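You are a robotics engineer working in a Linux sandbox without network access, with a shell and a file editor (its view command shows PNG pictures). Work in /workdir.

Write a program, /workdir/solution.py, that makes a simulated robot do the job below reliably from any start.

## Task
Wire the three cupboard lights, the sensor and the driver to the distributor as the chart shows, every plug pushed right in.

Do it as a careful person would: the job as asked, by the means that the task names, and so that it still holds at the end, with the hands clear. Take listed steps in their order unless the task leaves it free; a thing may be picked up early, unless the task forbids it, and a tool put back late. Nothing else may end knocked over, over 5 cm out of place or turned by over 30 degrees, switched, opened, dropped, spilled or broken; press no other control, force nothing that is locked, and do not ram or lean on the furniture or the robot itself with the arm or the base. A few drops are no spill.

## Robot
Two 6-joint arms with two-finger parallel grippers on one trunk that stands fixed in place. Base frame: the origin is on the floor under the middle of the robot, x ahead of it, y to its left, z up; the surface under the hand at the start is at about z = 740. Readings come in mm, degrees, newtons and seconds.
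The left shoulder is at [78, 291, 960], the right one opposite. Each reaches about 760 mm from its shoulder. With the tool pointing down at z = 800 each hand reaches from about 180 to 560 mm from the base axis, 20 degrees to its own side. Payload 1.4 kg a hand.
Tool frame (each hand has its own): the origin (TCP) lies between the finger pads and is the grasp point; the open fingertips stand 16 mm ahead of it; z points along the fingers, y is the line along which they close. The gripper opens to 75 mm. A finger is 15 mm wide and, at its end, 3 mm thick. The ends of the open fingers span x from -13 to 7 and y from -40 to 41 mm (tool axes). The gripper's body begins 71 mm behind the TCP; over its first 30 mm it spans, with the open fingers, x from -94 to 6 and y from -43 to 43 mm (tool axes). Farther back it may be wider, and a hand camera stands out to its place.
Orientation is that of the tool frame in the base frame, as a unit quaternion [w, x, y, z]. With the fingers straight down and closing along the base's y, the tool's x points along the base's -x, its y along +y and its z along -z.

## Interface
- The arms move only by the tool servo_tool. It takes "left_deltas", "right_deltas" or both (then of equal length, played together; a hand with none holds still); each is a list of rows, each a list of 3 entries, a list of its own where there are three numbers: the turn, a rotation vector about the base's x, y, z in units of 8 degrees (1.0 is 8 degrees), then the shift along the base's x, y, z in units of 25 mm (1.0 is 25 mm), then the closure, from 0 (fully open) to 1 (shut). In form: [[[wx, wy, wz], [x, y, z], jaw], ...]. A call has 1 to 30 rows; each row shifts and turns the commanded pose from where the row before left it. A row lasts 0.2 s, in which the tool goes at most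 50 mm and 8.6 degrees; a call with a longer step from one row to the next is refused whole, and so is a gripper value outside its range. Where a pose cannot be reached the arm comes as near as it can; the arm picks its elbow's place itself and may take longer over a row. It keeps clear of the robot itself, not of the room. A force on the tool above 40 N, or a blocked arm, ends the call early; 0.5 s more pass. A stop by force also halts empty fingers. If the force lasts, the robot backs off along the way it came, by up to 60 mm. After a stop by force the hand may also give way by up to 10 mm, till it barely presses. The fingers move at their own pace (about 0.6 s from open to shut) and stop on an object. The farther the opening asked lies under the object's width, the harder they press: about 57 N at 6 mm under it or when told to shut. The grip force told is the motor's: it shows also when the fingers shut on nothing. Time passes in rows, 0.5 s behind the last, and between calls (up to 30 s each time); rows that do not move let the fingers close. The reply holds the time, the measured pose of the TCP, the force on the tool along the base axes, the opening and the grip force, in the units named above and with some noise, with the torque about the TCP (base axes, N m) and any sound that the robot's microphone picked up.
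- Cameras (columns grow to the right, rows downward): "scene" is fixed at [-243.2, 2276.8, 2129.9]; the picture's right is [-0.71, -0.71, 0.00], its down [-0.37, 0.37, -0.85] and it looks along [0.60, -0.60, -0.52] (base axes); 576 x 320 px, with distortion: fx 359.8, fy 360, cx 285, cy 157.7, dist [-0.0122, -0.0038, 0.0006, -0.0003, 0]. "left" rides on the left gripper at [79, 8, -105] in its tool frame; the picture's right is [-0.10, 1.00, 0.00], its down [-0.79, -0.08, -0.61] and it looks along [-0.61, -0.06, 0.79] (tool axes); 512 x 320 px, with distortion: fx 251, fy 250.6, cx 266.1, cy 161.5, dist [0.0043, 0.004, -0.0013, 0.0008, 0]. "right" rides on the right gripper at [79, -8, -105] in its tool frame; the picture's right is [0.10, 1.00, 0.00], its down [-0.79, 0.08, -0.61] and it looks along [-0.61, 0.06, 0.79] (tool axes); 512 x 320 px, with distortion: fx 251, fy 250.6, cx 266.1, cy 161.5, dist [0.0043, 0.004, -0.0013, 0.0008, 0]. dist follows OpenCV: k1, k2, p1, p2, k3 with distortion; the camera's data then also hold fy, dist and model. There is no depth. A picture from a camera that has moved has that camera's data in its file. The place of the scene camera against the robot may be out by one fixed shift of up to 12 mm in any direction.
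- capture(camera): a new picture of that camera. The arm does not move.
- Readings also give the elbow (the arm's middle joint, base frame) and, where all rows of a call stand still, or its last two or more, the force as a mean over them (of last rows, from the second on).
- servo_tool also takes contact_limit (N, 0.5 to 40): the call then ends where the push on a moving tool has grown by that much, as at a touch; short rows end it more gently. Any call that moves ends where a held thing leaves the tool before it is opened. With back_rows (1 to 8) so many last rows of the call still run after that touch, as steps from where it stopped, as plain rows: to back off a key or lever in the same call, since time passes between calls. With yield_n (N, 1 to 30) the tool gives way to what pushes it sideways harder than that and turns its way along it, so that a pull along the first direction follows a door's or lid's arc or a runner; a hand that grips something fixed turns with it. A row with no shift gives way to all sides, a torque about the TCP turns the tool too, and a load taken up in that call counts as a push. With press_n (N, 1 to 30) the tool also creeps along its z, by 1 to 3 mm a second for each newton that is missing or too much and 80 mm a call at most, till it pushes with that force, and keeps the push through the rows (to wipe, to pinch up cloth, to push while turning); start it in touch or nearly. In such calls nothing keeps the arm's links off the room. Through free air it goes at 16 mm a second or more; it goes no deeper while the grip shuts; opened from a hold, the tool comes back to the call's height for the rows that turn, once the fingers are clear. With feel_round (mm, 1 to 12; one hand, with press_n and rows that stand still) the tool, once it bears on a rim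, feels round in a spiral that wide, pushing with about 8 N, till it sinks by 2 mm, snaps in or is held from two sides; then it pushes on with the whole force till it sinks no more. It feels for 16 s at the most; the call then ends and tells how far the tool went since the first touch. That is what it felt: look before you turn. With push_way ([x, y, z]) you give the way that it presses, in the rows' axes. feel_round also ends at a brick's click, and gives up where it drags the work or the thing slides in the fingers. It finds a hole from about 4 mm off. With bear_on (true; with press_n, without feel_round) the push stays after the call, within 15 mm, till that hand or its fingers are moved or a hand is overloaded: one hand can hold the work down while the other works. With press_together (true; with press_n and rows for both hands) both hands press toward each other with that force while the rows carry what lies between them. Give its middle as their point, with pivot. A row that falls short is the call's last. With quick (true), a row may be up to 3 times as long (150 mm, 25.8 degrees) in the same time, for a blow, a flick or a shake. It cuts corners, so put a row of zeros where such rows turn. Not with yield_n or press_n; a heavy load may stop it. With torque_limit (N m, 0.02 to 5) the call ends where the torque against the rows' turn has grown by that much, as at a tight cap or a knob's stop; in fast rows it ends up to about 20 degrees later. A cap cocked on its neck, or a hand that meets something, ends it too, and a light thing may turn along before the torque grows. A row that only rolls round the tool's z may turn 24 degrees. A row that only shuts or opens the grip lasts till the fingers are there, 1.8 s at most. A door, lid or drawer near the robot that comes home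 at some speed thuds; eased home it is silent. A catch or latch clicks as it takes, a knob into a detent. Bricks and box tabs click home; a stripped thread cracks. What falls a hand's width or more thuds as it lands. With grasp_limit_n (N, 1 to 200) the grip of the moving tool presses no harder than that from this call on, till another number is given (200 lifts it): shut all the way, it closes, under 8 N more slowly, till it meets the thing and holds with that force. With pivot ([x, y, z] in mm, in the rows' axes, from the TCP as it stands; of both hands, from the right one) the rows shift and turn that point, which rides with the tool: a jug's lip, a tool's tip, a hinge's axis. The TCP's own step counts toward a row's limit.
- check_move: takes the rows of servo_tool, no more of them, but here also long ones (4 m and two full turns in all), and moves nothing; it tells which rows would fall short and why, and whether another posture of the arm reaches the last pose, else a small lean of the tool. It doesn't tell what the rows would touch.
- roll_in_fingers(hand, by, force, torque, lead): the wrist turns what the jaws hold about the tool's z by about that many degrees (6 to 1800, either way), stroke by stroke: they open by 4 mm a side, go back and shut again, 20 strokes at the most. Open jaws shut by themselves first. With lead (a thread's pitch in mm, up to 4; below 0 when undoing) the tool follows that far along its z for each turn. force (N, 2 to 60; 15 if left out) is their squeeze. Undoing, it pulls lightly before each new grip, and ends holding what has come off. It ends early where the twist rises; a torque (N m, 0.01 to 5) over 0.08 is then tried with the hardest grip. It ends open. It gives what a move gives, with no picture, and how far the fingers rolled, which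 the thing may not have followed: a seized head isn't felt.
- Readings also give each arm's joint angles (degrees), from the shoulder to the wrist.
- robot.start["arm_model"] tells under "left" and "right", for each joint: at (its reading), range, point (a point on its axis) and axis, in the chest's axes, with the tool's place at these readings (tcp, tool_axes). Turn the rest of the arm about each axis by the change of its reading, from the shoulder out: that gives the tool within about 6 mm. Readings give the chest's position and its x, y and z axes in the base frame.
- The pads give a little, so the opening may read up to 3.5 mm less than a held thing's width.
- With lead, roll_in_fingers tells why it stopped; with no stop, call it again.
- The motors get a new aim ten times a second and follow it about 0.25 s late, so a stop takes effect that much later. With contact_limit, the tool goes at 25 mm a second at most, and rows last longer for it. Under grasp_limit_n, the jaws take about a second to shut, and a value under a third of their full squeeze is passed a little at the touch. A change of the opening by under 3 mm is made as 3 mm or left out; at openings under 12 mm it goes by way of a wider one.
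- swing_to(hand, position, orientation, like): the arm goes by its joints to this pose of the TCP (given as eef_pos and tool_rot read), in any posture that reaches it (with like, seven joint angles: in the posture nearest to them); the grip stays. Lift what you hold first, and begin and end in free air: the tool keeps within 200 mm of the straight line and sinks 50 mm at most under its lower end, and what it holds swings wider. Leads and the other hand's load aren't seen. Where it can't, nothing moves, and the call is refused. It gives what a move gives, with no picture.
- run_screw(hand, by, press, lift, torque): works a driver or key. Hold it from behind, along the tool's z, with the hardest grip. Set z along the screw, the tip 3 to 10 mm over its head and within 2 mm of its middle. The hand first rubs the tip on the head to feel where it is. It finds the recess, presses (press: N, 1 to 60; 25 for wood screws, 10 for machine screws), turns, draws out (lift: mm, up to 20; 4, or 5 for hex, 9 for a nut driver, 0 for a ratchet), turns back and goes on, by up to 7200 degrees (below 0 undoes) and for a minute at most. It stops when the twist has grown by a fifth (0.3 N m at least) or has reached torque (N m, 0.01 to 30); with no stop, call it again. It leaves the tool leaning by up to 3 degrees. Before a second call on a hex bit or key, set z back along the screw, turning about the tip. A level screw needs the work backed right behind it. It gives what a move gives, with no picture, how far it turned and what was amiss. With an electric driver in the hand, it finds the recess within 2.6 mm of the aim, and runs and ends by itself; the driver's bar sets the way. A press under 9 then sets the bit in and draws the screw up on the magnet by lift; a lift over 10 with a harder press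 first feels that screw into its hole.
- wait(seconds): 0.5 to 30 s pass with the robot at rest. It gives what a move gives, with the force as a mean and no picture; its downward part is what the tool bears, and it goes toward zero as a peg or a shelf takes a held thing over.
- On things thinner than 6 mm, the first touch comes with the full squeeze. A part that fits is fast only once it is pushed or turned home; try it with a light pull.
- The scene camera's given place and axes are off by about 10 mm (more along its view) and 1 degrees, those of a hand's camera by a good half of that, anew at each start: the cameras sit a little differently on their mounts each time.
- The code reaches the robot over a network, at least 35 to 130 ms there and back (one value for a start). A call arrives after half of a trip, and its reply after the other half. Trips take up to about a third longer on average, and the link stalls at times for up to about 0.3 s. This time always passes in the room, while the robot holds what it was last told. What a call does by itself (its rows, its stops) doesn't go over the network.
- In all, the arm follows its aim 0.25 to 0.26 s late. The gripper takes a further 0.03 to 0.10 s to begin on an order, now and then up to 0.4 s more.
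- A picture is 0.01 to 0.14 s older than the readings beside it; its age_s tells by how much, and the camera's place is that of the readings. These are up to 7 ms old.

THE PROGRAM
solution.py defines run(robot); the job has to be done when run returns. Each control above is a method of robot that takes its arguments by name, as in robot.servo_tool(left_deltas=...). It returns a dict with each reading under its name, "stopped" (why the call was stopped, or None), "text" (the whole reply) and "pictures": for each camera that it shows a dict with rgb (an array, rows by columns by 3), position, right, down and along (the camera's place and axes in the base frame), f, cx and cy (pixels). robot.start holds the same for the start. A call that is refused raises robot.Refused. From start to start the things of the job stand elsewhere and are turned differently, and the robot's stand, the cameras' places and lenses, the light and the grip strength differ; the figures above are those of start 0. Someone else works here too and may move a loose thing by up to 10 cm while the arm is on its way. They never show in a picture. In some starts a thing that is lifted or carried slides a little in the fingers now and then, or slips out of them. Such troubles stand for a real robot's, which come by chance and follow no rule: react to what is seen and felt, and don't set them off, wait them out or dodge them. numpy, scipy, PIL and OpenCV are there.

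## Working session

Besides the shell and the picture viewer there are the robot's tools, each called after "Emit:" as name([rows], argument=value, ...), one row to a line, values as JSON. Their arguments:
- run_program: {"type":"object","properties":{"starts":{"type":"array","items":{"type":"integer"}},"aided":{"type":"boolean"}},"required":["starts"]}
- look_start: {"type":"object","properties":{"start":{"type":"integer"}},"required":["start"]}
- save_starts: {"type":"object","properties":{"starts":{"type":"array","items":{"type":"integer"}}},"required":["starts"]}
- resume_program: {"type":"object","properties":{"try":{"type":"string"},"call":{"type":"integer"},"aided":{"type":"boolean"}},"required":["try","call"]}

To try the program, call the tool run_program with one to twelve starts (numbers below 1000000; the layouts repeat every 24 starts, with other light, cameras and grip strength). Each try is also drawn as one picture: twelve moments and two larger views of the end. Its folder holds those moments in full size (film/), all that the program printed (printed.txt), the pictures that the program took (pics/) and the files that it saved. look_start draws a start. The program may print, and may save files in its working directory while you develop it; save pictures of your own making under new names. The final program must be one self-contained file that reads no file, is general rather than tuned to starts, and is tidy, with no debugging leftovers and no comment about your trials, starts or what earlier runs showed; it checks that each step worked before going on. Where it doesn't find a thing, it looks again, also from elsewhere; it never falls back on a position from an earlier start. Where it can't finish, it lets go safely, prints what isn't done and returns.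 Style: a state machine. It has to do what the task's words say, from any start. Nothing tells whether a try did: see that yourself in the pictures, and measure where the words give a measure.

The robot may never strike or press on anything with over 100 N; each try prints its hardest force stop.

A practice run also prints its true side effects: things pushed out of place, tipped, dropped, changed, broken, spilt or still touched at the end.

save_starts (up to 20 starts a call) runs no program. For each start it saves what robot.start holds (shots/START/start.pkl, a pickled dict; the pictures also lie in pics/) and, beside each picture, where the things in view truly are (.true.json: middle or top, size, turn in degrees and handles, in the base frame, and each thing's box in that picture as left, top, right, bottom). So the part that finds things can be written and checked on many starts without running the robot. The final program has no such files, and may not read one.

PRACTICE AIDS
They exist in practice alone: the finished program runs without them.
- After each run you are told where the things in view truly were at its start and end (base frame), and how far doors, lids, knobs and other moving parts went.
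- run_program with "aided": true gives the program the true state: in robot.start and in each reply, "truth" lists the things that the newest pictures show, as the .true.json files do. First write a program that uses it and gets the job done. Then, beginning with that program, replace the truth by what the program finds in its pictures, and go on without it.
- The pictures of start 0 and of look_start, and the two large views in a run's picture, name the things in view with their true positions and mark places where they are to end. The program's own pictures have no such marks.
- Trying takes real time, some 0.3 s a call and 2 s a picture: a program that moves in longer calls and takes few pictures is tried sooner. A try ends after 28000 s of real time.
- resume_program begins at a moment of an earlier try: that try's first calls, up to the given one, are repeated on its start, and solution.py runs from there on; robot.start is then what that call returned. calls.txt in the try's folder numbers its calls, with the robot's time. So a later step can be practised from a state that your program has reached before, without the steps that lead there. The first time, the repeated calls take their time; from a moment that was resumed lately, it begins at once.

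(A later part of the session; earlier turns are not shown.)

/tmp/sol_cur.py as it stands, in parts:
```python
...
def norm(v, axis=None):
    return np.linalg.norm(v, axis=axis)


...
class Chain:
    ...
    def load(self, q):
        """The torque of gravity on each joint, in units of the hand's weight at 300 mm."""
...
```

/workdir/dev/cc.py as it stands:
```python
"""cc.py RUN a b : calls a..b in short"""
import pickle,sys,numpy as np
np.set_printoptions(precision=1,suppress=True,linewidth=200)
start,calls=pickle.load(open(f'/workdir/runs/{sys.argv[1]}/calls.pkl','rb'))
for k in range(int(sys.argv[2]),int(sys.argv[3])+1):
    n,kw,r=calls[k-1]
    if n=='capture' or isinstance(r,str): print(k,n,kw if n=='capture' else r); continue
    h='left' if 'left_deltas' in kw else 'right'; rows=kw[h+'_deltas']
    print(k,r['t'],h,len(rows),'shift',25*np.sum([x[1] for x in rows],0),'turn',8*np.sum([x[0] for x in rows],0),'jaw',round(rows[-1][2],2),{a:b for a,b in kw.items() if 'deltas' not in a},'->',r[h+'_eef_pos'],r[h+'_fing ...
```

```bash
cd /workdir; python3 dev/cc.py 030_start158 296 305 60; python3 - <<'E'
import pickle
start,calls=pickle.load(open('/workdir/runs/030_start158/calls.pkl','rb'))
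for k in (305,311): print(calls[k-1][2]['text'][:1500]); print()
print(sorted({t['name'] for c in calls if not isinstance(c[2],str) for t in c[2].get('truth',[])}))
E
```

```text
296 503.2 left 2 shift [-2.6  0.6  2.9] turn [ 0.2  1.2 -0.3] jaw 0.71 {} -> [306.9, -221.6, 774.8] 21.8 [-0.7, 1.6, 0.8] [ 65.9  61.2   0.   62.2  26.8 102.6  33.1]  
297 504.8 left 3 shift [0. 0. 0.] turn [0. 0. 0.] jaw 1.0 {} -> [306.4, -221.2, 774.7] 12.5 [-1.3, 2.5, 0.3] [ 66.   61.2   0.   62.1  27.  102.7  33.1]  
298 507.1 left 6 shift [20.7 -9.6 25.7] turn [-0.1 -0.6 -0.3] jaw 1.0 {'contact_limit': 14.0} -> [323.0, -230.0, 798.6] 12.1 [-2.8, 5.8, 0.3] [ 64.8  63.8   0.   51.4  35.1 102.3  31.9]  
299 517.4 left 18 shift [ 86.3 120.5  -7.9] turn [ -2.2   0.9 -79.4] jaw 1.0 {'contact_limit': 14.0} -> [411.9, -110.6, 794.7] 12.1 [-0.2, -0.4, 1.4] [ 44.2  60.    0.   58.4  45.7  60.  -62.6]  
300 519.9 left 9 shift [ 10.9  24.4 -24.9] turn [ 0.  -0.2 -0. ] jaw 1.0 {} -> [421.9, -88.2, 769.9] 12.1 [-0.7, 0.5, 1.1] [ 41.6  60.5   0.   63.1  42.   59.4 -65.7]  
301 521.5 left 3 shift [0. 0. 0.] turn [0. 0. 0.] jaw 0.71 {} -> [421.9, -88.1, 769.9] 22.2 [-0.3, -0.1, 1.7] [ 41.6  60.5   0.   63.2  42.   59.4 -65.7]  
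302 523.6 left 7 shift [ 3.1 -4.7 85.9] turn [-0.9 -1.3 -0.3] jaw 0.71 {} -> [421.7, -86.7, 833.6] 22.2 [-1.3, 0.2, -2.0] [ 41.5  56.2   0.   56.2  54.   59.3 -66.2]  
303 528.4 left 19 shift [-31.7 485.   11.9] turn [ 29.2  21.5 112.5] jaw 1.0 {} -> [401.5, 349.6, 856.4] 0.0 [-0.8, -12.5, -1.4] [-12.3  28.3   0.   97.8  51.6  79.4  -8.6]  
304 capture {'camera': 'left'}
305 530.6 left 6 shift [-124.6   45.1    6.6] turn [10.   0.1 -0.3] jaw 1.0 {} -> [322.9, 348.2, 860.0] 0.0 [13.4, -27.1, -6.8] [-19.2   6.1   0.  126.9  37.7  72.3 -13.6]  
t: 530.6
left_eef_pos: [322.9, 348.2, 860.0]
left_tool_rot: [0.12, -0.035, 0.984, -0.124]
left_ft_force: [13.4, -27.1, -6.8]
left_ft_torque: [-0.09, -0.36, 0.28]
left_finger_gap: 0.0
left_grasp_force: 42.5
left_joint angles: [-19.2, 6.1, 0.0, 126.9, 37.7, 72.3, -13.6]
left_elbow: [104.8, 316.0, 1223.0]
right_eef_pos: [224.8, -431.5, 999.7]
right_tool_rot: [-0.019, 0.277, 0.96, 0.013]
right_ft_force: [-0.5, 0.9, -0.3]
right_ft_torque: [-0.04, -0.04, 0.02]
right_finger_gap: 21.8
right_grasp_force: 0.0
right_joint angles: [-37.8, -1.4, 0.0, 102.0, 82.0, 89.5, -5.6]
right_elbow: [71.1, -308.0, 1223.9]
left joints allow a turn about the tool's z of: [100.0, -150.0]
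chest position: [0.3, -0.7, 960.0]
chest axes: [[1.0, 0.0, -0.0003], [0.0, 1.0, 0.0007], [0.0003, -0.0007, 1.0]]
head pan, tilt: [10.6, 62.3]

t: 538.6
left_eef_pos: [329.4, 319.3, 972.1]
left_tool_rot: [0.079, -0.216, 0.959, -0.168]
left_ft_force: [-1.8, 0.7, 0.1]
left_ft_torque: [0.0, 0.04, -0.05]
left_finger_gap: 0.0
left_grasp_force: 41.3
left_joint angles: [-17.7, 0.8, 0.0, 107.6, 64.0, 70.0, 9.0]
left_elbow: [81.9, 307.1, 1223.9]
right_eef_pos: [224.7, -431.8, 999.8]
right_tool_rot: [-0.019, 0.277, 0.961, 0.012]
right_ft_force: [0.1, 1.6, -0.9]
right_ft_torque: [-0.02, -0.01, 0.02]
right_finger_gap: 21.8
right_grasp_force: 0.1
right_joint angles: [-37.8, -1.4, 0.0, 102.0, 82.0, 89.6, -5.7]
right_elbow: [71.1, -308.0, 1223.9]
left joints allow a turn about the tool's z of: [130.0, -110.0]
chest position: [-0.1, -0.0, 960.0]
chest axes: [[1.0, 0.0, 0.0], [0.0, 1.0, 0.0], [0.0, 0.0, 1.0]]
head pan, tilt: [10.6, 62.3]
heard: thud
stops so far: 1, the hardest at 43 N
stopped in row 9 (left hand): the force on the tool passed its limit at 43 N (the readings are from after the stop); the commanded pose is now the measured one

['black lead', 'black plug', 'blue rag', 'manifold leaflet', 'red lead', 'red plug', 'white lead', 'white plug', 'wiring chart']
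```

View /workdir/runs/030_start158/film.png

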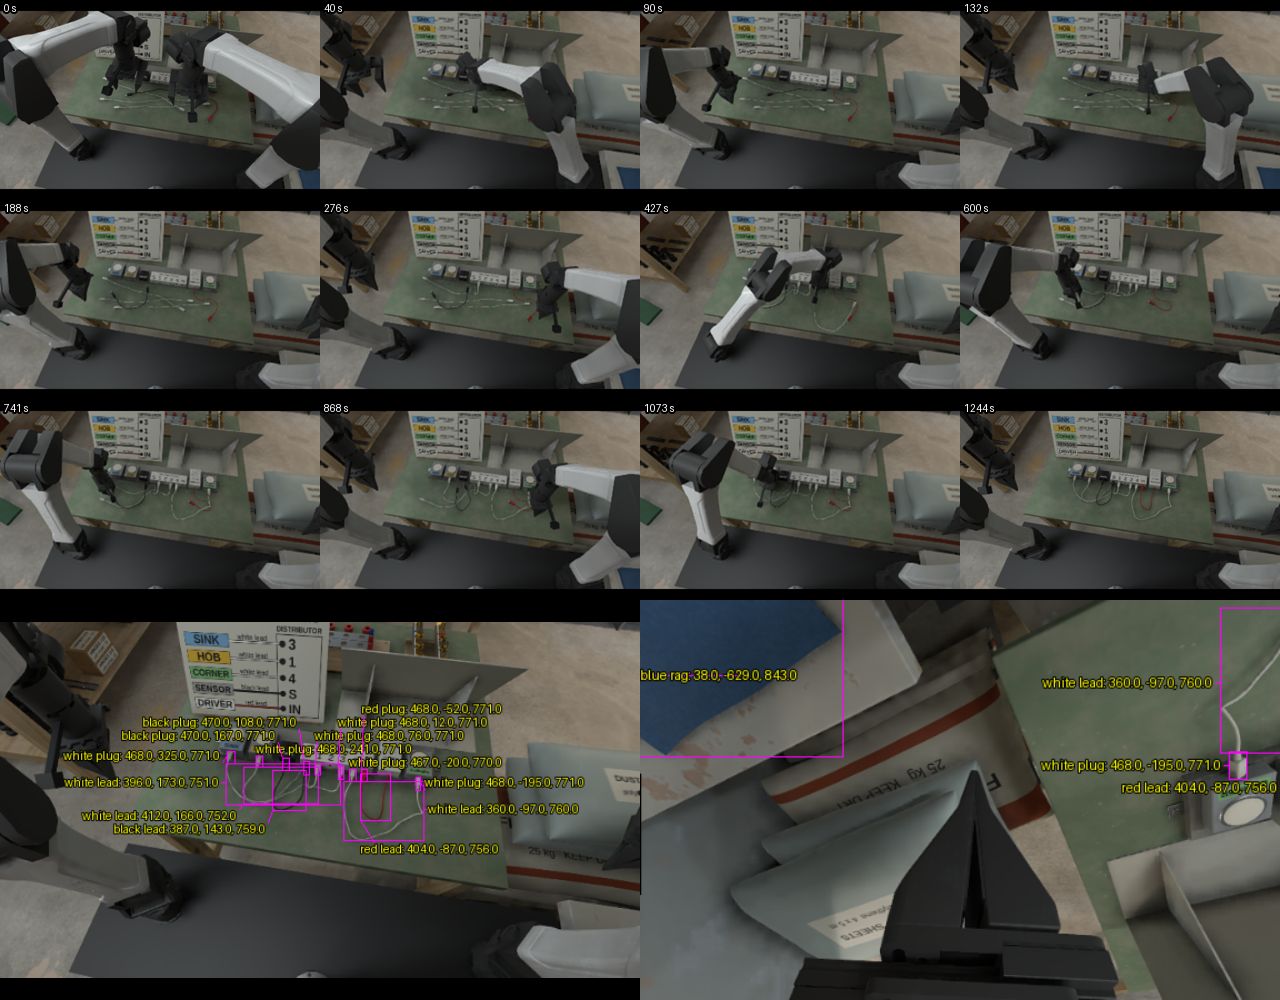

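```bash
cd /workdir; G=0.7 python3 dev/pic.py 030_start158 1.4 2 290 304 308 310; grep -n "plan red\|inspect" runs/030_start158/log.txt | sed -n 1,12p | cut -c1-170
```

```text
32:[91 126s] inspect [(array([-0.95,  0.29,  0.  ]), -11.0, 1.5, 1.45)]
47:[105 153s] inspect [(array([2.54, 4.02, 0.  ]), -3.0, 1.62, 0.85)]
67:[139 214s] inspect [(array([1.94, 0.25, 0.  ]), 1.5, 2.14, 1.22)]
99:[185 287s] inspect [(array([2.5 , 0.26, 0.  ]), 0.0, 2.0, 1.2)]
140:[237 378s] inspect [(array([-0.6 ,  0.69,  0.  ]), 0.0, 2.08, 0.79)]
178:[287 473s] plan red [-160. -237.] 144 to -80.0 right cost 2.9 z [-0.17  0.   -0.98]   along -3 roll 0.0 goal ([-76.0, -110.0], 4)
180:[290 483s] inspect [(array([ 0.53, -1.87,  0.  ]), 5.0, 2.0, 1.41)]
181:[290 483s] plan red [-159. -235.] 148 to -80.0 left cost 3.8 z [-0.5   0.   -0.87] rev  along -3 roll 0.0 goal ([-56.0, -110.0], 68)
201:[332 585s] inspect [(array([-1.1 ,  0.47,  0.  ]), -2.5, 1.54, 1.41)]
214:[345 628s] inspect [(array([ 2.15, -2.05,  0.  ]), 2.9, 2.2, 1.04)]
256:[399 736s] inspect [(array([-0.1 , -1.56,  0.  ]), 0.0, 1.56, 1.3)]
272:[429 793s] inspect [(array([-0.99,  0.11,  0.  ]), -1.0, 2.15, 0.98)]
```

View /workdir/view/a.png

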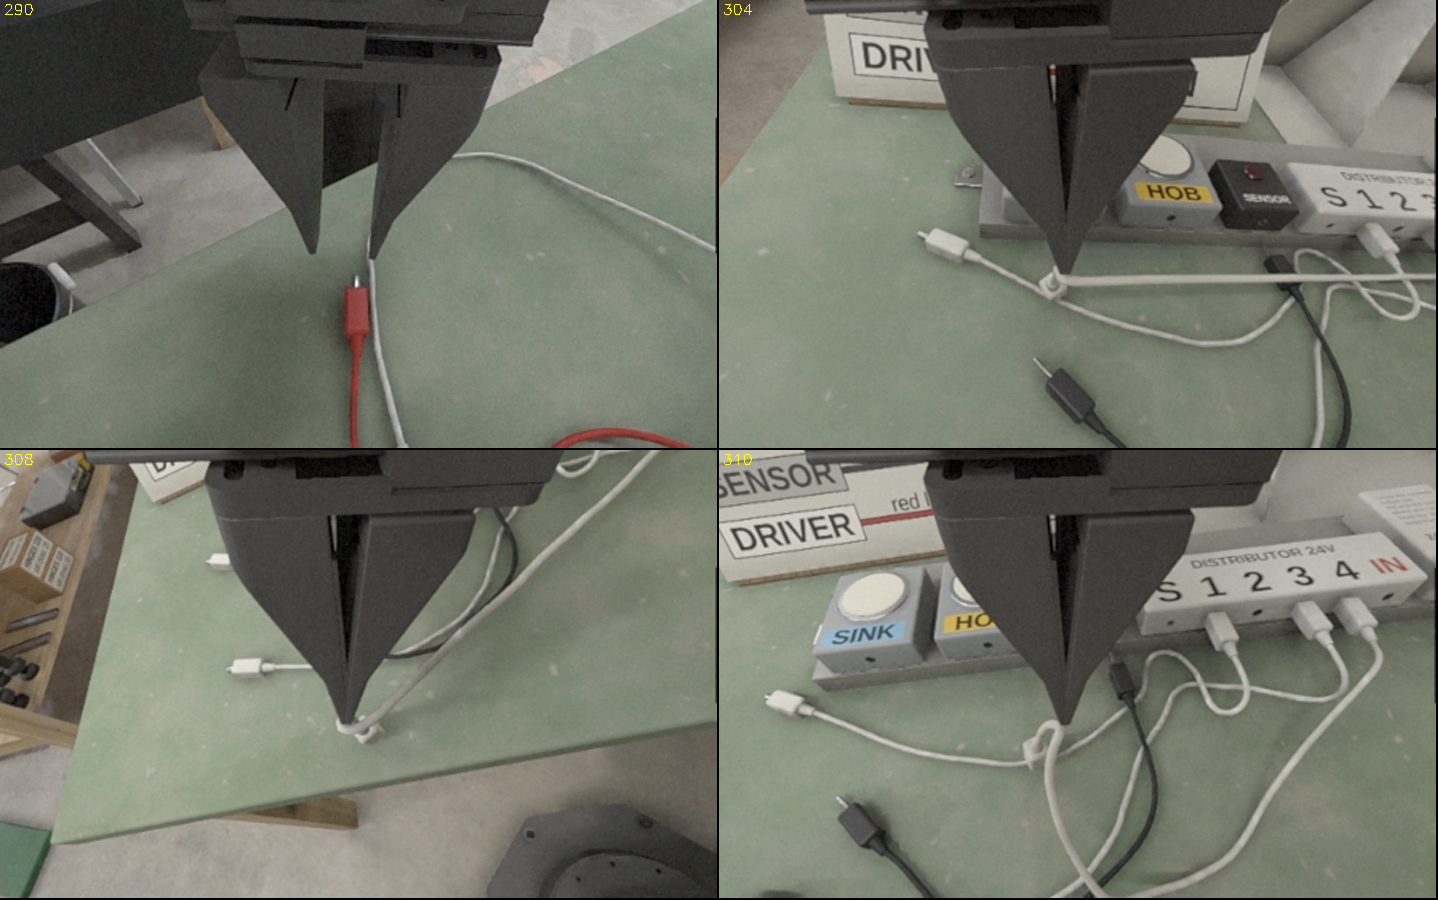

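```bash
cd /workdir; python3 - <<'E'
import pickle,glob,numpy as np
start,calls=pickle.load(open('/workdir/runs/030_start158/calls.pkl','rb'))
for k in range(295,315):
    print(k,[(t['name'][:7],t['centre'],t.get('size') if 'lead' in t['name'] else '') for t in calls[k-1][2].get('truth',[]) if t['name'] in('white plug','red plug') and (t['centre'][2]>752 or t['centre'][1]<-100) and not (460<t['centre'][0]<475 and 765<t['centre'][2]<775)])
F=[]
for f in sorted(glob.glob('/workdir/runs/02[58]_start*/calls.pkl')+glob.glob('/workdir/runs/030_start*/calls.pkl')):
    start,calls=pickle.load(open(f,'rb'))
    for k,(n,kw,r) in enumerate(calls,1):
        if n=='servo_tool' and not isinstance(r,str):
            h='left' if 'left_deltas' in kw else 'right'
            if r[h+'_eef_pos'][2]>825 and not 9<r[h+'_finger_gap']<18:
                x=np.linalg.norm(r[h+'_ft_force']); F.append(x)
                if x>8: print(f[14:26],k,h,r[h+'_ft_force'],r[h+'_eef_pos'],r[h+'_joint angles'][3])
print(len(F),np.percentile(F,[50,90,99,99.9]))
E
```

```text
295 [('white p', [407.0, -231.0, 746.0], ''), ('red plu', [321.0, -207.0, 746.0], '')]
296 [('white p', [407.0, -231.0, 746.0], ''), ('red plu', [321.0, -207.0, 746.0], '')]
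297 [('white p', [406.0, -231.0, 746.0], ''), ('red plu', [322.0, -206.0, 747.0], '')]
298 [('white p', [421.0, -234.0, 752.0], ''), ('red plu', [335.0, -217.0, 770.0], '')]
299 [('white p', [410.0, -191.0, 752.0], ''), ('red plu', [415.0, -104.0, 771.0], '')]
300 [('white p', [410.0, -169.0, 746.0], '')]
301 [('white p', [409.0, -169.0, 747.0], ''), ('red plu', [395.0, -114.0, 746.0], '')]
302 [('white p', [415.0, -154.0, 757.0], ''), ('red plu', [395.0, -114.0, 746.0], '')]
303 [('white p', [432.0, 327.0, 762.0], ''), ('red plu', [395.0, -114.0, 746.0], '')]
304 [('white p', [431.0, 328.0, 762.0], ''), ('red plu', [395.0, -114.0, 746.0], '')]
305 [('white p', [371.0, 333.0, 771.0], ''), ('red plu', [395.0, -114.0, 746.0], '')]
306 [('white p', [371.0, 333.0, 771.0], ''), ('red plu', [395.0, -114.0, 746.0], '')]
307 [('white p', [258.0, 272.0, 770.0], ''), ('red plu', [395.0, -114.0, 746.0], '')]
308 [('white p', [255.0, 270.0, 769.0], ''), ('red plu', [395.0, -114.0, 746.0], '')]
309 [('white p', [397.0, 212.0, 768.0], ''), ('red plu', [395.0, -114.0, 746.0], '')]
310 [('white p', [397.0, 212.0, 768.0], ''), ('red plu', [395.0, -114.0, 746.0], '')]
311 [('red plu', [395.0, -114.0, 746.0], '')]
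312 [('red plu', [395.0, -114.0, 746.0], '')]
313 [('red plu', [395.0, -114.0, 746.0], '')]
314 [('red plu', [395.0, -114.0, 746.0], '')]
025_start100 53 left [-5.7, 6.8, -1.3] [440.3, -105.7, 839.0] 51.5
025_start100 81 right [-7.6, -4.6, 0.1] [453.5, -58.3, 860.4] 46.5
025_start100 107 right [-7.8, -4.1, -0.8] [452.0, -57.6, 860.1] 47.7
025_start100 208 right [-7.9, -4.0, -0.7] [455.5, -57.1, 860.6] 46.0
025_start100 211 left [-7.5, 4.1, -0.4] [451.4, 123.0, 848.7] 64.3
025_start100 292 right [-7.5, -4.1, -0.9] [452.8, -59.1, 860.4] 46.8
025_start100 341 right [-8.5, -4.0, -1.2] [453.3, -59.1, 860.5] 46.4
025_start100 755 left [-6.6, 5.8, -1.3] [426.8, 48.8, 833.7] 66.4
025_start100 911 left [-8.4, 2.2, -1.0] [512.4, 177.4, 834.2] 42.0
025_start100 917 left [-8.2, 5.5, -0.4] [499.6, 42.4, 835.2] 46.7
025_start100 920 left [-7.7, 5.4, -1.2] [498.9, 10.3, 835.0] 30.2
025_start100 924 right [-7.1, -4.9, -1.1] [496.7, -25.3, 844.3] 43.1
025_start101 32 right [-4.2, -7.7, -1.0] [385.1, 170.3, 842.2] 34.7
025_start101 33 right [-4.1, -9.6, -0.6] [384.7, 171.3, 838.4] 34.0
025_start101 131 left [-5.5, 7.5, -0.5] [392.9, -156.7, 831.7] 42.5
025_start101 134 left [7.1, -8.5, -0.5] [405.1, -176.5, 827.6] 43.8
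025_start101 281 left [-2.6, 8.4, -0.4] [333.0, -233.0, 832.8] 57.6
025_start101 649 right [-7.8, -4.4, 0.3] [456.8, -11.8, 842.3] 29.4
025_start103 32 right [-3.4, -10.6, -0.1] [388.9, 177.9, 837.4] 48.9
025_start103 93 right [-7.9, -6.1, -0.5] [471.0, -37.3, 831.8] 40.8
025_start103 124 left [-6.7, 4.7, -0.8] [414.7, -26.0, 852.5] 54.4
025_start103 149 left [-6.3, 5.6, -1.5] [413.0, -22.1, 848.0] 56.3
025_start103 162 left [6.3, -8.4, 0.5] [441.9, -81.5, 832.1] 53.1
025_start103 185 right [-7.7, -5.0, -0.5] [411.4, -14.5, 847.4] 59.2
025_start103 194 left [-5.9, 7.7, -1.5] [408.0, -68.2, 836.8] 37.9
025_start103 275 left [-6.1, 9.3, -0.4] [376.0, -135.7, 842.2] 44.4
025_start103 731 right [-6.7, -5.5, -1.8] [407.3, -13.7, 847.5] 59.9
025_start103 786 left [-7.9, 3.9, -0.6] [459.2, 86.1, 836.4] 63.9
025_start103 789 left [-7.4, 5.1, -0.8] [459.5, 52.0, 836.5] 54.9
025_start103 796 right [-8.7, -5.9, -1.3] [463.8, -4.9, 837.4] 55.3
025_start105 50 left [-4.7, 8.4, -0.9] [395.0, -110.3, 841.6] 65.1
025_start105 176 left [-4.5, 6.8, -1.0] [321.9, -112.9, 839.5] 39.8
025_start105 177 left [-3.4, 7.3, 0.2] [321.8, -115.7, 834.3] 38.5
025_start105 216 right [-6.4, -4.9, -0.8] [401.3, -72.9, 863.9] 69.9
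025_start105 489 left [-7.6, 4.4, 0.0] [451.1, 44.3, 837.2] 57.2
025_start105 618 left [-9.3, 4.0, 0.3] [467.7, 99.4, 835.6] 54.9
025_start105 621 left [-8.1, 4.7, -0.7] [467.3, 38.9, 838.1] 32.1
025_start105 631 right [9.0, 4.2, 0.2] [462.9, -104.2, 843.5] 52.6
025_start107 60 left [-7.9, 4.1, -0.1] [581.8, -16.5, 842.8] 28.4
025_start107 65 left [-6.6, 7.5, -0.6] [424.0, -103.1, 845.4] 59.6
025_start107 67 left [-7.3, 4.2, -1.9] [570.2, -95.4, 962.3] 40.9
025_start107 113 left [-10.3, 4.3, -0.4] [582.1, 104.5, 838.1] 45.5
025_start107 174 right [-9.1, -4.0, -1.0] [551.2, -130.7, 849.7] 33.9
025_start107 179 left [-8.0, 4.1, -1.4] [582.5, 104.4, 838.2] 45.5
025_start107 187 right [-6.8, -4.8, -2.1] [487.7, -40.5, 853.8] 52.4
025_start107 203 right [-8.6, -2.2, -0.6] [535.8, -159.5, 858.9] 42.0
025_start107 208 left [-8.0, 2.5, -0.9] [558.5, 105.1, 836.5] 54.7
025_start107 218 right [-7.4, -5.6, -0.6] [490.4, -38.1, 854.3] 49.2
025_start107 281 left [-8.5, 3.8, -1.1] [601.9, 103.3, 843.7] 29.7
025_start107 291 right [-10.9, -1.0, -1.5] [536.3, -162.2, 856.5] 42.4
025_start107 320 right [-9.7, -4.9, -0.2] [580.4, 14.8, 836.1] 49.5
025_start107 355 right [-7.7, -2.4, -0.5] [563.1, -132.4, 853.6] 28.2
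025_start107 360 left [-7.8, 2.2, -0.4] [601.1, 102.6, 843.3] 30.6
025_start107 398 right [-10.0, -2.5, -1.7] [537.1, -160.8, 859.2] 42.1
025_start107 403 left [-7.6, 2.6, -0.9] [560.2, 100.8, 838.4] 54.3
025_start107 414 left [-8.3, 3.5, -1.5] [631.5, 11.0, 845.4] 37.4
025_start107 417 left [9.6, -4.1, -0.2] [577.2, 102.9, 832.4] 46.7
025_start107 420 right [-8.0, -3.8, -1.0] [481.9, -66.8, 859.4] 53.3
025_start107 422 right [-9.7, -3.4, 0.2] [546.9, -130.0, 852.9] 40.5
025_start107 488 right [-7.5, -5.2, -1.9] [489.8, -40.8, 853.5] 50.6
025_start107 515 right [-7.2, -4.2, -0.5] [554.8, -106.3, 844.2] 56.5
025_start107 517 right [-8.6, -5.5, 0.1] [490.5, -39.3, 853.1] 49.1
025_start107 523 right [-11.3, -1.2, 0.3] [653.1, -121.0, 837.6] 43.3
025_start107 539 left [-11.1, 3.3, -0.5] [577.7, 106.7, 837.2] 47.6
025_start107 545 right [-9.3, -1.4, -0.6] [656.4, -124.5, 831.1] 35.4
025_start107 556 right [-7.8, -3.0, -2.0] [538.0, -132.8, 853.8] 47.1
025_start107 561 left [-7.4, 3.6, -0.3] [568.5, 104.4, 837.5] 51.6
025_start107 567 right [-10.7, -1.0, 0.8] [655.5, -121.4, 835.0] 36.8
025_start107 587 right [-9.4, -1.6, 0.0] [655.5, -123.1, 836.6] 38.7
025_start107 598 right [-9.5, -1.9, -1.3] [538.2, -159.9, 855.2] 37.8
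025_start107 603 left [-8.5, 3.0, 0.1] [561.4, 104.7, 838.2] 54.8
025_start107 613 right [-9.0, -3.0, -1.1] [495.0, -56.4, 857.2] 35.0
025_start109 32 right [-4.5, -9.6, 0.0] [382.6, 160.4, 835.1] 35.4
025_start109 161 right [-7.0, -4.0, -1.0] [395.5, -20.4, 860.6] 59.9
025_start109 298 right [-6.6, -5.1, -1.5] [394.2, -17.6, 859.2] 59.7
025_start109 633 left [-8.5, 0.3, -1.8] [454.7, 316.5, 845.0] 72.6
025_start109 681 left [-6.4, 6.1, 0.4] [444.7, 14.4, 843.7] 54.7
025_start109 721 left [-8.6, 3.7, -1.0] [457.0, 105.6, 845.9] 49.6
025_start109 728 right [-8.5, -4.1, -1.5] [452.4, -47.2, 843.5] 42.6
025_start110 90 left [-6.0, 5.3, -1.4] [454.8, -48.6, 848.0] 50.6
025_start110 128 right [-7.0, -4.1, -0.7] [411.9, -16.7, 843.7] 53.2
025_start110 188 left [-6.0, 6.4, -0.7] [393.3, -91.7, 846.3] 58.5
025_start110 233 right [-7.6, -6.3, -0.6] [410.6, -16.2, 844.0] 53.2
025_start110 300 left [-6.2, 6.7, -0.7] [382.0, -58.0, 847.7] 55.2
025_start110 479 left [-6.4, 4.5, -1.7] [410.9, -12.5, 868.5] 55.7
025_start110 621 left [-6.8, 5.4, -1.2] [410.6, -14.4, 869.4] 55.3
025_start110 717 left [-7.8, 5.2, -1.4] [410.1, -14.4, 870.1] 55.6
025_start110 771 left [-8.1, 5.1, -1.1] [461.3, -1.6, 850.3] 33.2
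025_start110 775 left [7.5, -5.4, 0.3] [430.2, 10.2, 851.7] 46.5
025_start110 803 left [-8.9, 5.6, -1.3] [461.5, -0.3, 857.9] 35.1
025_start110 807 left [7.6, -5.6, 2.0] [429.3, 12.2, 854.8] 44.1
025_start111 32 right [-4.8, -8.9, -0.9] [401.6, 119.4, 840.2] 56.2
025_start111 90 left [-6.8, 7.8, -1.1] [407.9, -75.4, 837.3] 54.8
025_start111 372 right [-8.4, -3.1, -0.6] [476.9, -223.9, 835.5] 51.7
025_start111 400 right [-7.1, -4.4, -1.1] [415.4, -62.8, 847.5] 66.6
025_start111 530 right [-6.9, -4.9, -1.0] [414.9, -59.6, 845.9] 66.3
025_start112 270 right [-7.9, -5.5, -2.0] [401.3, -17.0, 857.4] 53.5
025_start112 325 right [-8.8, -5.4, -1.4] [400.0, -17.7, 856.2] 54.8
025_start112 420 right [-7.6, -5.6, -0.6] [398.9, -17.1, 856.5] 54.8
025_start112 470 right [-6.8, -5.6, -0.5] [399.5, -17.7, 856.5] 54.7
025_start112 620 left [-6.0, 6.0, -0.5] [416.8, -12.4, 848.8] 45.8
025_start112 786 right [-6.4, -5.8, -0.8] [399.1, -22.2, 856.0] 57.5
025_start112 845 left [-5.3, 6.2, 0.1] [378.6, -72.5, 835.7] 26.4
025_start112 890 left [-7.4, 4.4, -0.8] [464.1, 96.7, 833.5] 54.4
025_start112 899 left [8.0, -4.2, -0.6] [454.9, 63.0, 829.4] 56.7
025_start112 952 left [-8.6, 2.6, -0.4] [464.5, 155.4, 833.6] 65.6
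025_start112 958 left [-9.0, 4.7, -0.7] [463.3, 65.5, 833.2] 45.6
025_start112 961 left [7.6, -5.9, -0.2] [452.4, 0.7, 829.3] 56.3
025_start112 965 right [-7.1, -5.4, -0.9] [447.3, -17.5, 834.5] 59.2
025_start113 84 right [-6.6, -5.3, -1.1] [408.4, -11.7, 851.2] 54.0
025_start113 119 right [-7.2, -5.7, -0.2] [409.2, -12.1, 851.1] 54.0
025_start113 179 left [-4.5, 7.2, -0.7] [331.9, -123.8, 833.2] 58.0
025_start113 314 right [-6.6, -5.7, -0.3] [409.5, -12.5, 851.3] 52.5
025_start113 325 left [-5.4, 7.1, -0.4] [374.0, -142.4, 834.2] 35.3
025_start113 443 left [-8.1, 5.8, -0.9] [422.0, -1.7, 843.9] 48.5
025_start113 492 left [-6.6, 4.6, -0.5] [423.5, -2.2, 843.2] 48.0
025_start113 573 left [-8.2, 6.5, -0.8] [423.3, -1.8, 843.2] 47.9
025_start113 757 left [-7.8, 5.6, -1.3] [423.2, -1.4, 844.3] 47.7
025_start113 791 left [-6.5, 4.9, 0.0] [426.2, 2.8, 843.9] 49.2
025_start113 830 right [-6.8, -4.5, -0.6] [401.0, -31.2, 851.3] 64.4
025_start113 891 right [-8.8, -6.4, 0.1] [413.8, -0.6, 851.8] 45.1
025_start113 906 right [-7.3, -4.6, -1.6] [414.3, 0.4, 851.4] 42.6
025_start98/ 29 right [-4.1, -6.9, 0.0] [401.1, 60.7, 838.0] 76.3
025_start98/ 175 left [-8.1, 2.6, 0.1] [420.2, 116.6, 850.6] 70.2
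025_start98/ 187 left [-6.3, 7.6, -0.6] [375.3, -98.3, 827.4] 37.0
025_start98/ 293 left [-7.1, 4.8, -0.7] [393.5, 63.2, 851.4] 64.7
025_start98/ 305 left [-6.9, 9.0, -0.1] [374.2, -98.7, 828.7] 39.6
025_start99/ 29 right [-3.5, -8.4, -0.2] [396.0, 163.7, 830.8] 50.6
025_start99/ 104 left [-8.1, 5.5, -1.3] [414.8, -6.9, 857.2] 43.8
025_start99/ 113 right [-7.5, -6.6, -0.5] [456.0, 1.2, 831.2] 58.2
025_start99/ 125 left [-5.8, 5.6, -1.0] [430.8, -5.2, 837.2] 40.0
025_start99/ 146 left [-8.7, 7.7, -1.5] [414.6, -6.9, 857.5] 43.3
025_start99/ 156 left [-5.7, 7.1, -1.7] [369.2, -79.5, 837.8] 28.4
025_start99/ 290 left [-7.8, 6.7, -1.9] [414.6, -6.1, 857.7] 43.1
025_start99/ 386 left [-7.6, 6.3, -1.3] [414.8, -6.7, 857.5] 43.8
025_start99/ 464 left [-7.0, 5.1, -1.1] [415.0, -6.8, 857.3] 42.5
025_start99/ 514 left [-5.7, 5.8, -1.3] [413.7, -8.4, 857.0] 42.8
028_start120 29 right [-3.1, -7.4, 0.2] [372.7, 178.1, 839.0] 58.8
028_start120 82 right [-7.1, -4.7, -0.5] [403.6, -4.6, 857.9] 61.7
028_start120 169 left [-5.6, 6.3, -0.3] [423.1, 7.8, 835.9] 61.5
028_start120 203 left [-5.0, 8.0, -0.7] [394.6, -98.4, 838.2] 52.4
028_start120 273 left [-4.1, 7.0, -1.0] [360.1, -190.5, 842.8] 49.3
028_start120 495 left [-6.4, 4.8, -1.3] [425.2, -8.6, 850.4] 48.4
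028_start121 82 right [-6.6, -5.0, -1.3] [406.2, -13.4, 853.8] 55.4
028_start121 91 left [-6.5, 6.8, -0.7] [409.8, -68.9, 836.5] 57.4
028_start121 126 left [-5.9, 7.4, -0.8] [364.2, -109.8, 837.8] 56.6
028_start121 474 left [5.4, -6.2, -0.7] [257.4, -195.6, 835.7] 71.8
028_start121 497 right [-6.7, -4.8, -0.6] [410.2, -1.4, 852.6] 47.5
028_start121 658 right [-7.1, -5.3, -0.4] [412.1, -2.7, 855.1] 46.3
028_start121 709 right [-6.1, -5.4, -1.2] [411.3, -3.2, 854.2] 46.6
028_start124 32 right [-6.5, -8.3, -1.0] [447.5, 118.4, 834.4] 39.1
028_start124 57 left [-5.8, 8.1, -0.7] [447.5, -98.0, 835.1] 53.0
028_start124 82 left [-7.4, 2.9, -1.1] [455.9, 133.2, 842.3] 64.0
028_start124 85 right [-7.1, -4.4, 0.6] [453.8, -67.0, 843.7] 51.4
028_start124 94 left [-7.0, 6.7, -1.3] [436.8, -125.1, 833.9] 53.4
028_start124 120 right [-7.5, -5.1, 0.2] [452.0, -67.3, 843.5] 51.8
028_start124 308 right [-7.8, -4.3, -1.6] [453.5, -67.2, 841.9] 51.6
028_start124 619 right [-6.0, -5.4, -0.4] [446.2, -47.6, 834.1] 72.9
028_start124 683 left [-7.7, 3.3, 0.0] [465.8, 156.2, 843.4] 64.1
028_start124 932 right [-8.0, -5.2, -0.3] [504.3, -33.5, 832.2] 40.6
028_start124 938 right [7.7, 4.0, -0.9] [501.7, -95.2, 827.6] 61.4
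028_start124 941 right [-8.5, 0.0, -1.1] [514.0, -242.2, 830.5] 49.9
028_start126 29 right [-2.4, -7.9, -0.3] [376.3, 164.8, 827.8] 55.7
028_start126 157 left [-7.3, 6.9, -1.0] [403.8, -73.0, 835.1] 40.0
028_start126 264 left [-5.5, 5.9, 0.1] [359.0, -48.5, 833.5] 71.6
028_start126 303 right [-5.9, -5.5, -0.4] [394.7, -23.2, 856.8] 63.8
028_start126 506 right [-7.4, -5.4, -0.7] [397.8, -24.2, 857.7] 62.6
028_start126 692 left [-8.7, 0.0, -0.1] [464.7, 316.1, 843.5] 69.4
028_start126 696 left [-7.8, 2.4, -0.3] [462.9, 163.4, 842.1] 61.8
028_start126 702 left [-6.5, 4.9, -0.2] [450.4, 11.3, 840.5] 54.5
028_start126 705 right [-6.7, -5.4, -0.8] [447.4, -16.7, 839.8] 62.8
028_start128 125 left [-5.6, 6.2, 0.6] [381.7, -179.3, 837.9] 51.1
028_start128 171 right [-7.2, -4.8, -1.0] [403.7, -19.2, 849.5] 54.7
028_start128 180 left [-5.0, 6.4, 0.5] [372.1, -75.6, 836.2] 67.1
028_start128 301 right [-7.2, -4.7, -0.4] [404.6, -19.7, 851.6] 54.2
028_start128 348 right [-6.9, -4.9, -1.0] [404.2, -21.3, 850.0] 54.9
028_start128 444 right [-7.7, -5.4, -0.5] [404.0, -21.4, 850.9] 54.7
028_start128 705 right [-6.9, -5.5, 0.3] [453.7, -17.5, 832.1] 57.8
028_start132 186 left [-5.8, 7.4, -0.1] [378.6, -70.5, 833.4] 42.8
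028_start132 236 right [-5.6, -6.2, -1.3] [409.1, 39.4, 869.5] 54.5
028_start132 423 right [-6.5, -5.9, -1.4] [410.6, 43.0, 871.5] 53.3
028_start132 458 right [-5.5, -6.0, -1.6] [411.2, 41.1, 869.7] 53.4
028_start132 650 right [-6.0, -5.7, -1.9] [407.3, 40.9, 871.3] 54.7
028_start132 696 left [-8.8, 1.7, 0.0] [464.1, 152.0, 829.7] 68.8
028_start132 702 left [-8.4, 5.4, -0.5] [463.2, 57.7, 831.0] 48.3
028_start132 710 right [-7.1, -4.3, -2.3] [459.3, -19.4, 847.1] 55.6
028_start138 27 right [-4.0, -7.0, 0.3] [391.8, 59.6, 829.0] 79.0
028_start138 29 right [-3.7, -9.0, -0.5] [380.7, 160.3, 831.1] 53.3
028_start138 217 right [-7.1, -5.8, -0.2] [398.5, -20.2, 857.6] 55.2
028_start138 268 right [-6.1, -5.4, -0.8] [399.0, -19.8, 858.3] 55.2
028_start138 296 right [-7.5, -4.8, -1.0] [398.7, -21.1, 857.8] 55.1
028_start138 463 right [-6.6, -6.7, -1.7] [399.6, -19.1, 857.6] 54.4
028_start138 604 left [-8.4, 4.5, -0.4] [463.9, 102.9, 835.4] 53.8
028_start139 32 right [-3.5, -10.2, -0.4] [370.6, 183.1, 843.5] 55.1
028_start139 663 left [-10.2, 3.7, 0.1] [470.7, 105.5, 830.9] 49.3
028_start139 668 left [-7.0, 6.4, -1.0] [458.3, 11.0, 830.4] 54.0
028_start139 671 right [-6.1, -5.4, -0.8] [448.1, -2.9, 836.3] 66.9
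028_start140 29 right [-4.2, -7.0, -0.2] [397.9, 59.4, 829.7] 79.3
028_start140 32 right [-3.2, -7.9, -0.1] [387.4, 159.5, 833.6] 53.7
028_start140 99 left [-7.3, 5.4, 0.4] [451.7, -7.7, 832.1] 58.2
028_start140 236 left [-6.6, 7.1, 0.5] [430.8, -97.0, 833.2] 62.7
028_start140 422 left [-7.3, 7.0, -1.4] [415.5, -5.4, 858.2] 45.8
028_start140 805 left [-7.6, 4.6, 0.7] [462.1, 99.8, 836.5] 55.0
028_start140 812 right [-7.9, -5.2, -1.0] [455.6, -16.8, 832.2] 57.4
028_start141 32 right [-3.1, -9.7, -0.7] [374.2, 174.9, 836.0] 56.8
028_start141 92 left [-6.2, 5.2, -1.1] [447.4, -93.6, 832.6] 60.5
028_start141 120 right [-6.4, -5.9, -0.8] [405.9, 12.5, 853.8] 49.7
028_start141 192 left [-7.7, 6.2, -0.8] [451.0, -91.3, 835.2] 60.2
028_start141 225 left [-5.2, 6.4, -0.4] [370.4, -160.6, 836.8] 57.2
028_start141 311 left [-8.2, 6.0, -1.7] [421.5, -4.8, 861.1] 43.1
028_start141 512 right [-6.6, -4.8, -1.3] [399.9, 3.3, 853.3] 56.6
028_start142 87 left [-5.5, 5.8, -1.0] [421.2, -5.6, 835.5] 57.0
028_start142 153 left [-6.2, 5.4, 0.0] [387.4, -157.6, 838.2] 64.2
028_start142 188 right [-6.6, -4.7, -0.7] [397.9, -11.8, 863.3] 59.7
028_start142 510 right [-7.3, -5.0, -1.2] [398.2, -11.6, 866.9] 59.5
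030_start144 30 right [-2.5, -10.1, 0.1] [370.2, 181.7, 833.9] 57.2
030_start144 181 left [-5.2, 6.8, 0.3] [366.5, -177.4, 840.1] 54.0
030_start144 580 right [-7.0, -4.4, -0.1] [402.7, -5.5, 856.1] 63.0
030_start144 685 right [-7.9, -3.4, 0.8] [466.1, -38.5, 838.3] 44.6
030_start146 50 left [-3.3, 9.1, 0.5] [382.1, -141.6, 830.8] 58.7
030_start146 86 right [-6.9, -4.2, -1.2] [465.7, -115.0, 834.2] 56.2
030_start146 153 left [-7.2, 4.5, -0.4] [403.3, 86.5, 860.9] 67.3
030_start146 161 left [-6.6, 8.7, -0.8] [367.5, -94.2, 834.9] 47.2
030_start146 738 right [-6.9, -5.2, -0.1] [419.6, -89.8, 857.4] 63.2
030_start146 792 left [-6.9, 4.1, -0.4] [418.9, 115.6, 859.8] 69.5
030_start148 119 right [-8.1, -4.9, -1.2] [455.4, -62.0, 850.3] 46.8
030_start148 365 left [-7.0, 3.8, -1.2] [449.4, 130.2, 857.0] 65.1
030_start148 395 right [-7.6, -6.3, -1.2] [456.8, -60.9, 852.9] 46.2
030_start148 570 left [-7.9, 2.2, -1.0] [449.9, 130.2, 851.8] 65.1
030_start148 691 right [-7.7, -3.3, -1.1] [452.3, -67.5, 851.4] 52.0
030_start148 759 right [-7.5, -4.7, -1.8] [450.6, -68.0, 852.6] 51.3
030_start148 816 left [-8.2, 5.2, -1.0] [494.1, 49.3, 833.0] 51.7
030_start148 823 right [-6.8, -4.4, 0.0] [492.1, -26.0, 836.2] 72.6
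030_start148 825 right [-8.5, -4.7, -0.2] [501.8, -58.9, 836.1] 51.0
030_start148 830 right [-9.6, -1.0, -1.0] [514.7, -237.1, 828.6] 47.5
030_start154 29 right [-4.1, -8.1, -0.5] [383.9, 115.5, 841.4] 61.8
030_start154 89 left [-7.0, 6.4, -1.4] [437.0, -108.6, 835.7] 52.8
030_start154 116 right [-7.2, -4.9, -0.7] [459.8, -63.5, 842.6] 49.5
030_start154 180 left [5.1, -9.1, -0.1] [315.9, -187.9, 832.6] 59.2
030_start157 32 right [-2.8, -7.7, 0.4] [395.1, 164.6, 832.5] 48.7
030_start157 81 right [-7.5, -4.7, -0.9] [413.2, -13.2, 846.2] 49.7
030_start157 90 left [-6.3, 5.0, -0.6] [446.6, 13.9, 836.1] 57.3
030_start157 263 right [-8.3, -6.3, -1.2] [413.3, -16.7, 846.5] 50.6
030_start157 290 right [-8.0, -5.8, 0.1] [413.3, -16.7, 845.9] 50.6
030_start157 627 right [-6.1, -5.8, -0.6] [401.1, 1.8, 842.1] 71.4
030_start157 675 left [-7.5, 3.9, -0.2] [461.7, 103.9, 845.5] 45.1
030_start158 89 right [-8.3, -4.9, -0.7] [466.5, -61.7, 829.6] 40.5
030_start158 104 left [-6.2, 6.3, -0.8] [421.9, -42.4, 842.2] 65.4
030_start158 129 right [-6.6, -5.2, -0.9] [408.2, -17.1, 850.2] 51.4
030_start158 175 right [-8.5, -6.0, -0.5] [408.8, -16.9, 849.1] 51.7
030_start158 184 left [-5.1, 6.2, -1.4] [390.6, -79.5, 843.8] 63.7
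030_start158 227 right [-7.3, -5.0, -1.1] [409.4, -18.9, 848.6] 51.8
030_start158 280 right [-7.3, -6.0, -0.7] [408.9, -17.9, 850.1] 51.6
030_start158 303 left [-0.8, -12.5, -1.4] [401.5, 349.6, 856.4] 97.8
030_start158 305 left [13.4, -27.1, -6.8] [322.9, 348.2, 860.0] 126.9
030_start158 567 left [-7.4, 5.6, -1.3] [401.3, -20.0, 868.8] 55.8
030_start158 617 left [-6.2, 5.1, -1.1] [401.9, -20.3, 868.5] 56.2
030_start158 669 left [-8.1, 3.9, 0.0] [451.8, 60.8, 845.1] 59.8
030_start158 674 right [-6.8, -4.3, -1.0] [456.2, -14.5, 832.0] 55.0
030_start160 32 right [-4.2, -9.6, 0.1] [391.6, 157.9, 828.7] 51.8
030_start160 85 right [-6.5, -5.1, 0.3] [411.3, -17.8, 848.6] 48.8
030_start160 150 right [-6.4, -4.9, -1.1] [410.4, -19.8, 846.7] 50.2
030_start160 173 left [-6.2, 5.4, -1.0] [427.2, -17.8, 831.7] 64.2
030_start160 215 right [-7.9, -6.0, -0.7] [407.6, -19.4, 848.8] 51.4
030_start160 261 right [-7.3, -4.1, -0.7] [409.1, -21.9, 849.7] 51.9
030_start160 295 right [-7.0, -3.9, -0.8] [409.0, -21.8, 847.9] 51.3
030_start160 349 right [-7.1, -5.5, -1.7] [407.6, -19.5, 848.5] 51.3
030_start160 399 right [-7.6, -6.0, -0.4] [406.7, -21.3, 848.9] 52.5
030_start160 435 right [-8.6, -6.6, -0.9] [410.2, -20.2, 847.0] 50.6
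030_start160 484 right [-7.3, -5.3, -0.6] [409.0, -21.3, 847.6] 51.4
030_start160 828 left [-9.5, 5.1, -1.4] [461.6, 66.5, 832.0] 48.8
030_start161 27 right [-4.7, -6.7, 0.7] [405.8, 74.6, 831.5] 74.0
030_start161 360 right [-8.5, -6.4, -0.9] [415.6, -7.5, 845.1] 48.6
030_start161 392 right [-7.9, -6.2, -1.2] [415.7, -7.9, 846.0] 49.1
030_start161 487 right [-7.9, -5.8, -1.2] [416.7, -7.6, 844.5] 48.7
030_start161 676 left [-7.3, 3.3, 0.6] [462.7, 156.6, 835.8] 66.9
030_start161 680 left [-8.5, 5.8, -0.7] [463.9, 65.4, 836.7] 45.8
030_start161 685 right [-6.7, -5.9, -1.1] [464.8, -4.2, 832.3] 52.0
030_start164 29 right [-2.2, -8.2, -0.2] [380.5, 167.1, 838.3] 51.9
030_start164 78 right [-6.8, -5.2, -1.1] [401.3, -14.8, 858.2] 54.6
030_start164 87 left [-6.5, 5.0, -0.2] [452.3, -16.6, 832.8] 55.7
030_start164 121 left [-7.0, 8.1, 0.2] [400.4, -81.6, 832.7] 51.5
030_start164 195 left [-7.4, 5.6, -1.0] [415.6, -7.1, 856.6] 44.9
030_start164 205 left [-5.0, 6.4, -0.3] [423.6, -97.7, 833.3] 65.8
030_start164 238 left [-6.0, 7.3, 0.0] [434.4, -130.6, 833.3] 62.0
030_start164 331 left [4.9, -6.6, 0.1] [345.2, -108.3, 832.6] 60.4
030_start164 632 right [-6.4, -5.6, -0.2] [394.7, -32.0, 858.0] 64.5
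030_start164 917 left [-8.9, 4.9, -0.5] [464.0, 67.8, 836.8] 43.3
030_start164 923 left [8.8, -5.0, 0.0] [451.4, 5.2, 832.8] 58.3
030_start164 926 right [-6.6, -5.3, -0.2] [448.1, -11.7, 838.0] 57.4
030_start165 29 right [-4.4, -8.1, -0.7] [380.2, 172.9, 835.8] 56.8
030_start165 30 right [-3.5, -9.8, 0.9] [380.8, 177.2, 833.6] 55.4
030_start165 86 right [-7.0, -3.8, -0.8] [463.9, -114.4, 833.8] 67.8
030_start165 97 left [-6.0, 6.2, -0.5] [422.1, -101.6, 835.5] 66.5
030_start165 100 left [-6.9, 6.8, -0.1] [438.1, -123.1, 836.7] 54.9
030_start165 137 left [-7.9, 7.4, -0.9] [372.3, -161.2, 837.1] 55.9
030_start165 227 right [-7.1, -5.7, -1.1] [406.3, -10.8, 856.0] 59.5
030_start165 599 right [-7.2, -5.2, -1.4] [405.5, -10.6, 855.1] 59.9
030_start165 646 left [6.5, -4.7, -0.1] [454.1, 1.6, 831.8] 55.3
030_start165 653 right [-8.5, -1.1, 0.1] [467.9, -186.0, 833.9] 72.0
030_start167 29 right [-3.0, -8.9, -0.5] [384.0, 156.5, 832.7] 55.1
030_start167 87 left [-6.7, 7.1, -1.9] [398.6, -43.1, 833.9] 39.8
030_start167 151 right [-7.3, -3.8, -0.3] [459.3, -96.1, 831.0] 55.5
030_start167 208 right [-7.3, -5.2, -0.9] [405.8, -23.4, 854.3] 52.9
030_start167 364 right [-6.8, -5.4, -0.9] [406.4, -21.8, 854.0] 52.3
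030_start167 694 left [-8.1, 6.7, -0.3] [460.0, 10.9, 834.9] 47.3
8271 [ 3.6         6.43117408  9.69169745 11.11769489]
```

```bash
cd /workdir; cat runs/02[58]_start*/log.txt runs/030_start*/log.txt | grep "] shut" | sed 's/.*\] \([0-9.]*\) \[.*/\1/' | sort -n | uniq -c | awk '{printf "%s:%s ",$2,$1}'; echo; python3 - <<'E'
import pickle,glob,numpy as np,collections
C=collections.Counter()
for f in sorted(glob.glob('/workdir/runs/030_start*/calls.pkl')):
    start,calls=pickle.load(open(f,'rb'))
    for k,(n,kw,r) in enumerate(calls,1):
        if n=='servo_tool' and kw.get('grasp_limit_n')==27:
            h='left' if 'left_deltas' in kw else 'right'; C[r[h+'_finger_gap']]+=1
print(sorted(C.items()))
E
grep -H "] shut" runs/02[58]_start*/log.txt runs/030_start*/log.txt | awk '{for(i=1;i<=NF;i++) if($i ~ /^1[2-5]\.[0-9]$/ && $(i-1) ~ /\]$/ && $i>12.35) print $1,$i}' | cut -c6-
```

```text
0.0:3 0.5:1 0.8:1 1.3:1 1.4:1 1.5:1 11.5:4 11.6:2 11.7:7 11.8:23 11.9:44 12.0:101 12.1:51 12.2:186 12.3:5 12.4:4 12.5:7 12.6:4 16.3:1 16.9:2 21.8:1 25.7:2 25.8:3 25.9:7 26.0:3 26.1:1 26.2:3 
[(11.9, 10), (12.0, 21), (12.1, 9), (12.2, 59), (12.3, 2), (12.5, 3), (16.8, 1)]
025_start103/log.txt:[251 12.4
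025_start103/log.txt:[702 12.4
025_start107/log.txt:[126 12.6
025_start107/log.txt:[442 12.6
025_start109/log.txt:[283 12.5
025_start112/log.txt:[805 12.5
025_start113/log.txt:[334 12.6
028_start126/log.txt:[171 12.4
028_start126/log.txt:[618 12.4
030_start146/log.txt:[138 12.5
030_start148/log.txt:[709 12.6
030_start158/log.txt:[297 12.5
030_start158/log.txt:[536 12.5
030_start160/log.txt:[184 12.5
030_start167/log.txt:[663 12.5
```

```bash
cd /workdir; cat dev/cl.py | head -20; python3 dev/cl.py 025_start103:251 025_start103:702 025_start107:126 025_start107:442 025_start109:283 025_start112:805 025_start113:334 028_start126:171 028_start126:618 030_start146:138 030_start148:709 030_start158:297 030_start158:536 030_start160:184 030_start167:663
```

```text
"""cl.py RUN:call ... : the last close look before a call, cropped about the planned plug, upright"""
exec(open('/workdir/dev/lr.py').read())
out=[]; K=float(os.environ.get('K',2.2)); W=int(os.environ.get('W',85))
for a in sys.argv[1:]:
    n,c=a.split(':'); R=Run(n); c=int(c)
    k=max(j for j in R.D['views'] if j<=c); v=R.view(k)
    l=[l for l in R.log if '] plan ' in l and int(l[1:].split()[0])<=c][-1]; g=re.search(r'plan (\w+) \[ *([-\d.]+) +([-\d.]+) *\] (-?\d+)',l)
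    p=Plug(g[1],R.board.place(float(g[2]),float(g[3]),TABLE+6.5),frame(float(g[4])))
    u,w=map(int,v.project(p.centre)); u=np.clip(u,W,511-W); w=np.clip(w,W*3//4,319-W*3//4); off=(u-W,w-W*3//4)
    im=np.ascontiguousarray(zoom(255*(v.rgb[off[1]:w+W*3//4,off[0]:u+W]/255)**.7,K).clip(0,255).astype('u1'))
    if not os.environ.get('NO'): outline(im,v,p,(255,255,0),K,off)
    im=np.ascontiguousarray(im[::-1,::-1]); cv2.putText(im,f'{n[-3:]} {k}',(2,12),0,.45,(0,255,255)); out.append(im)
save(out,int(1520//out[0].shape[1]),'a')
```

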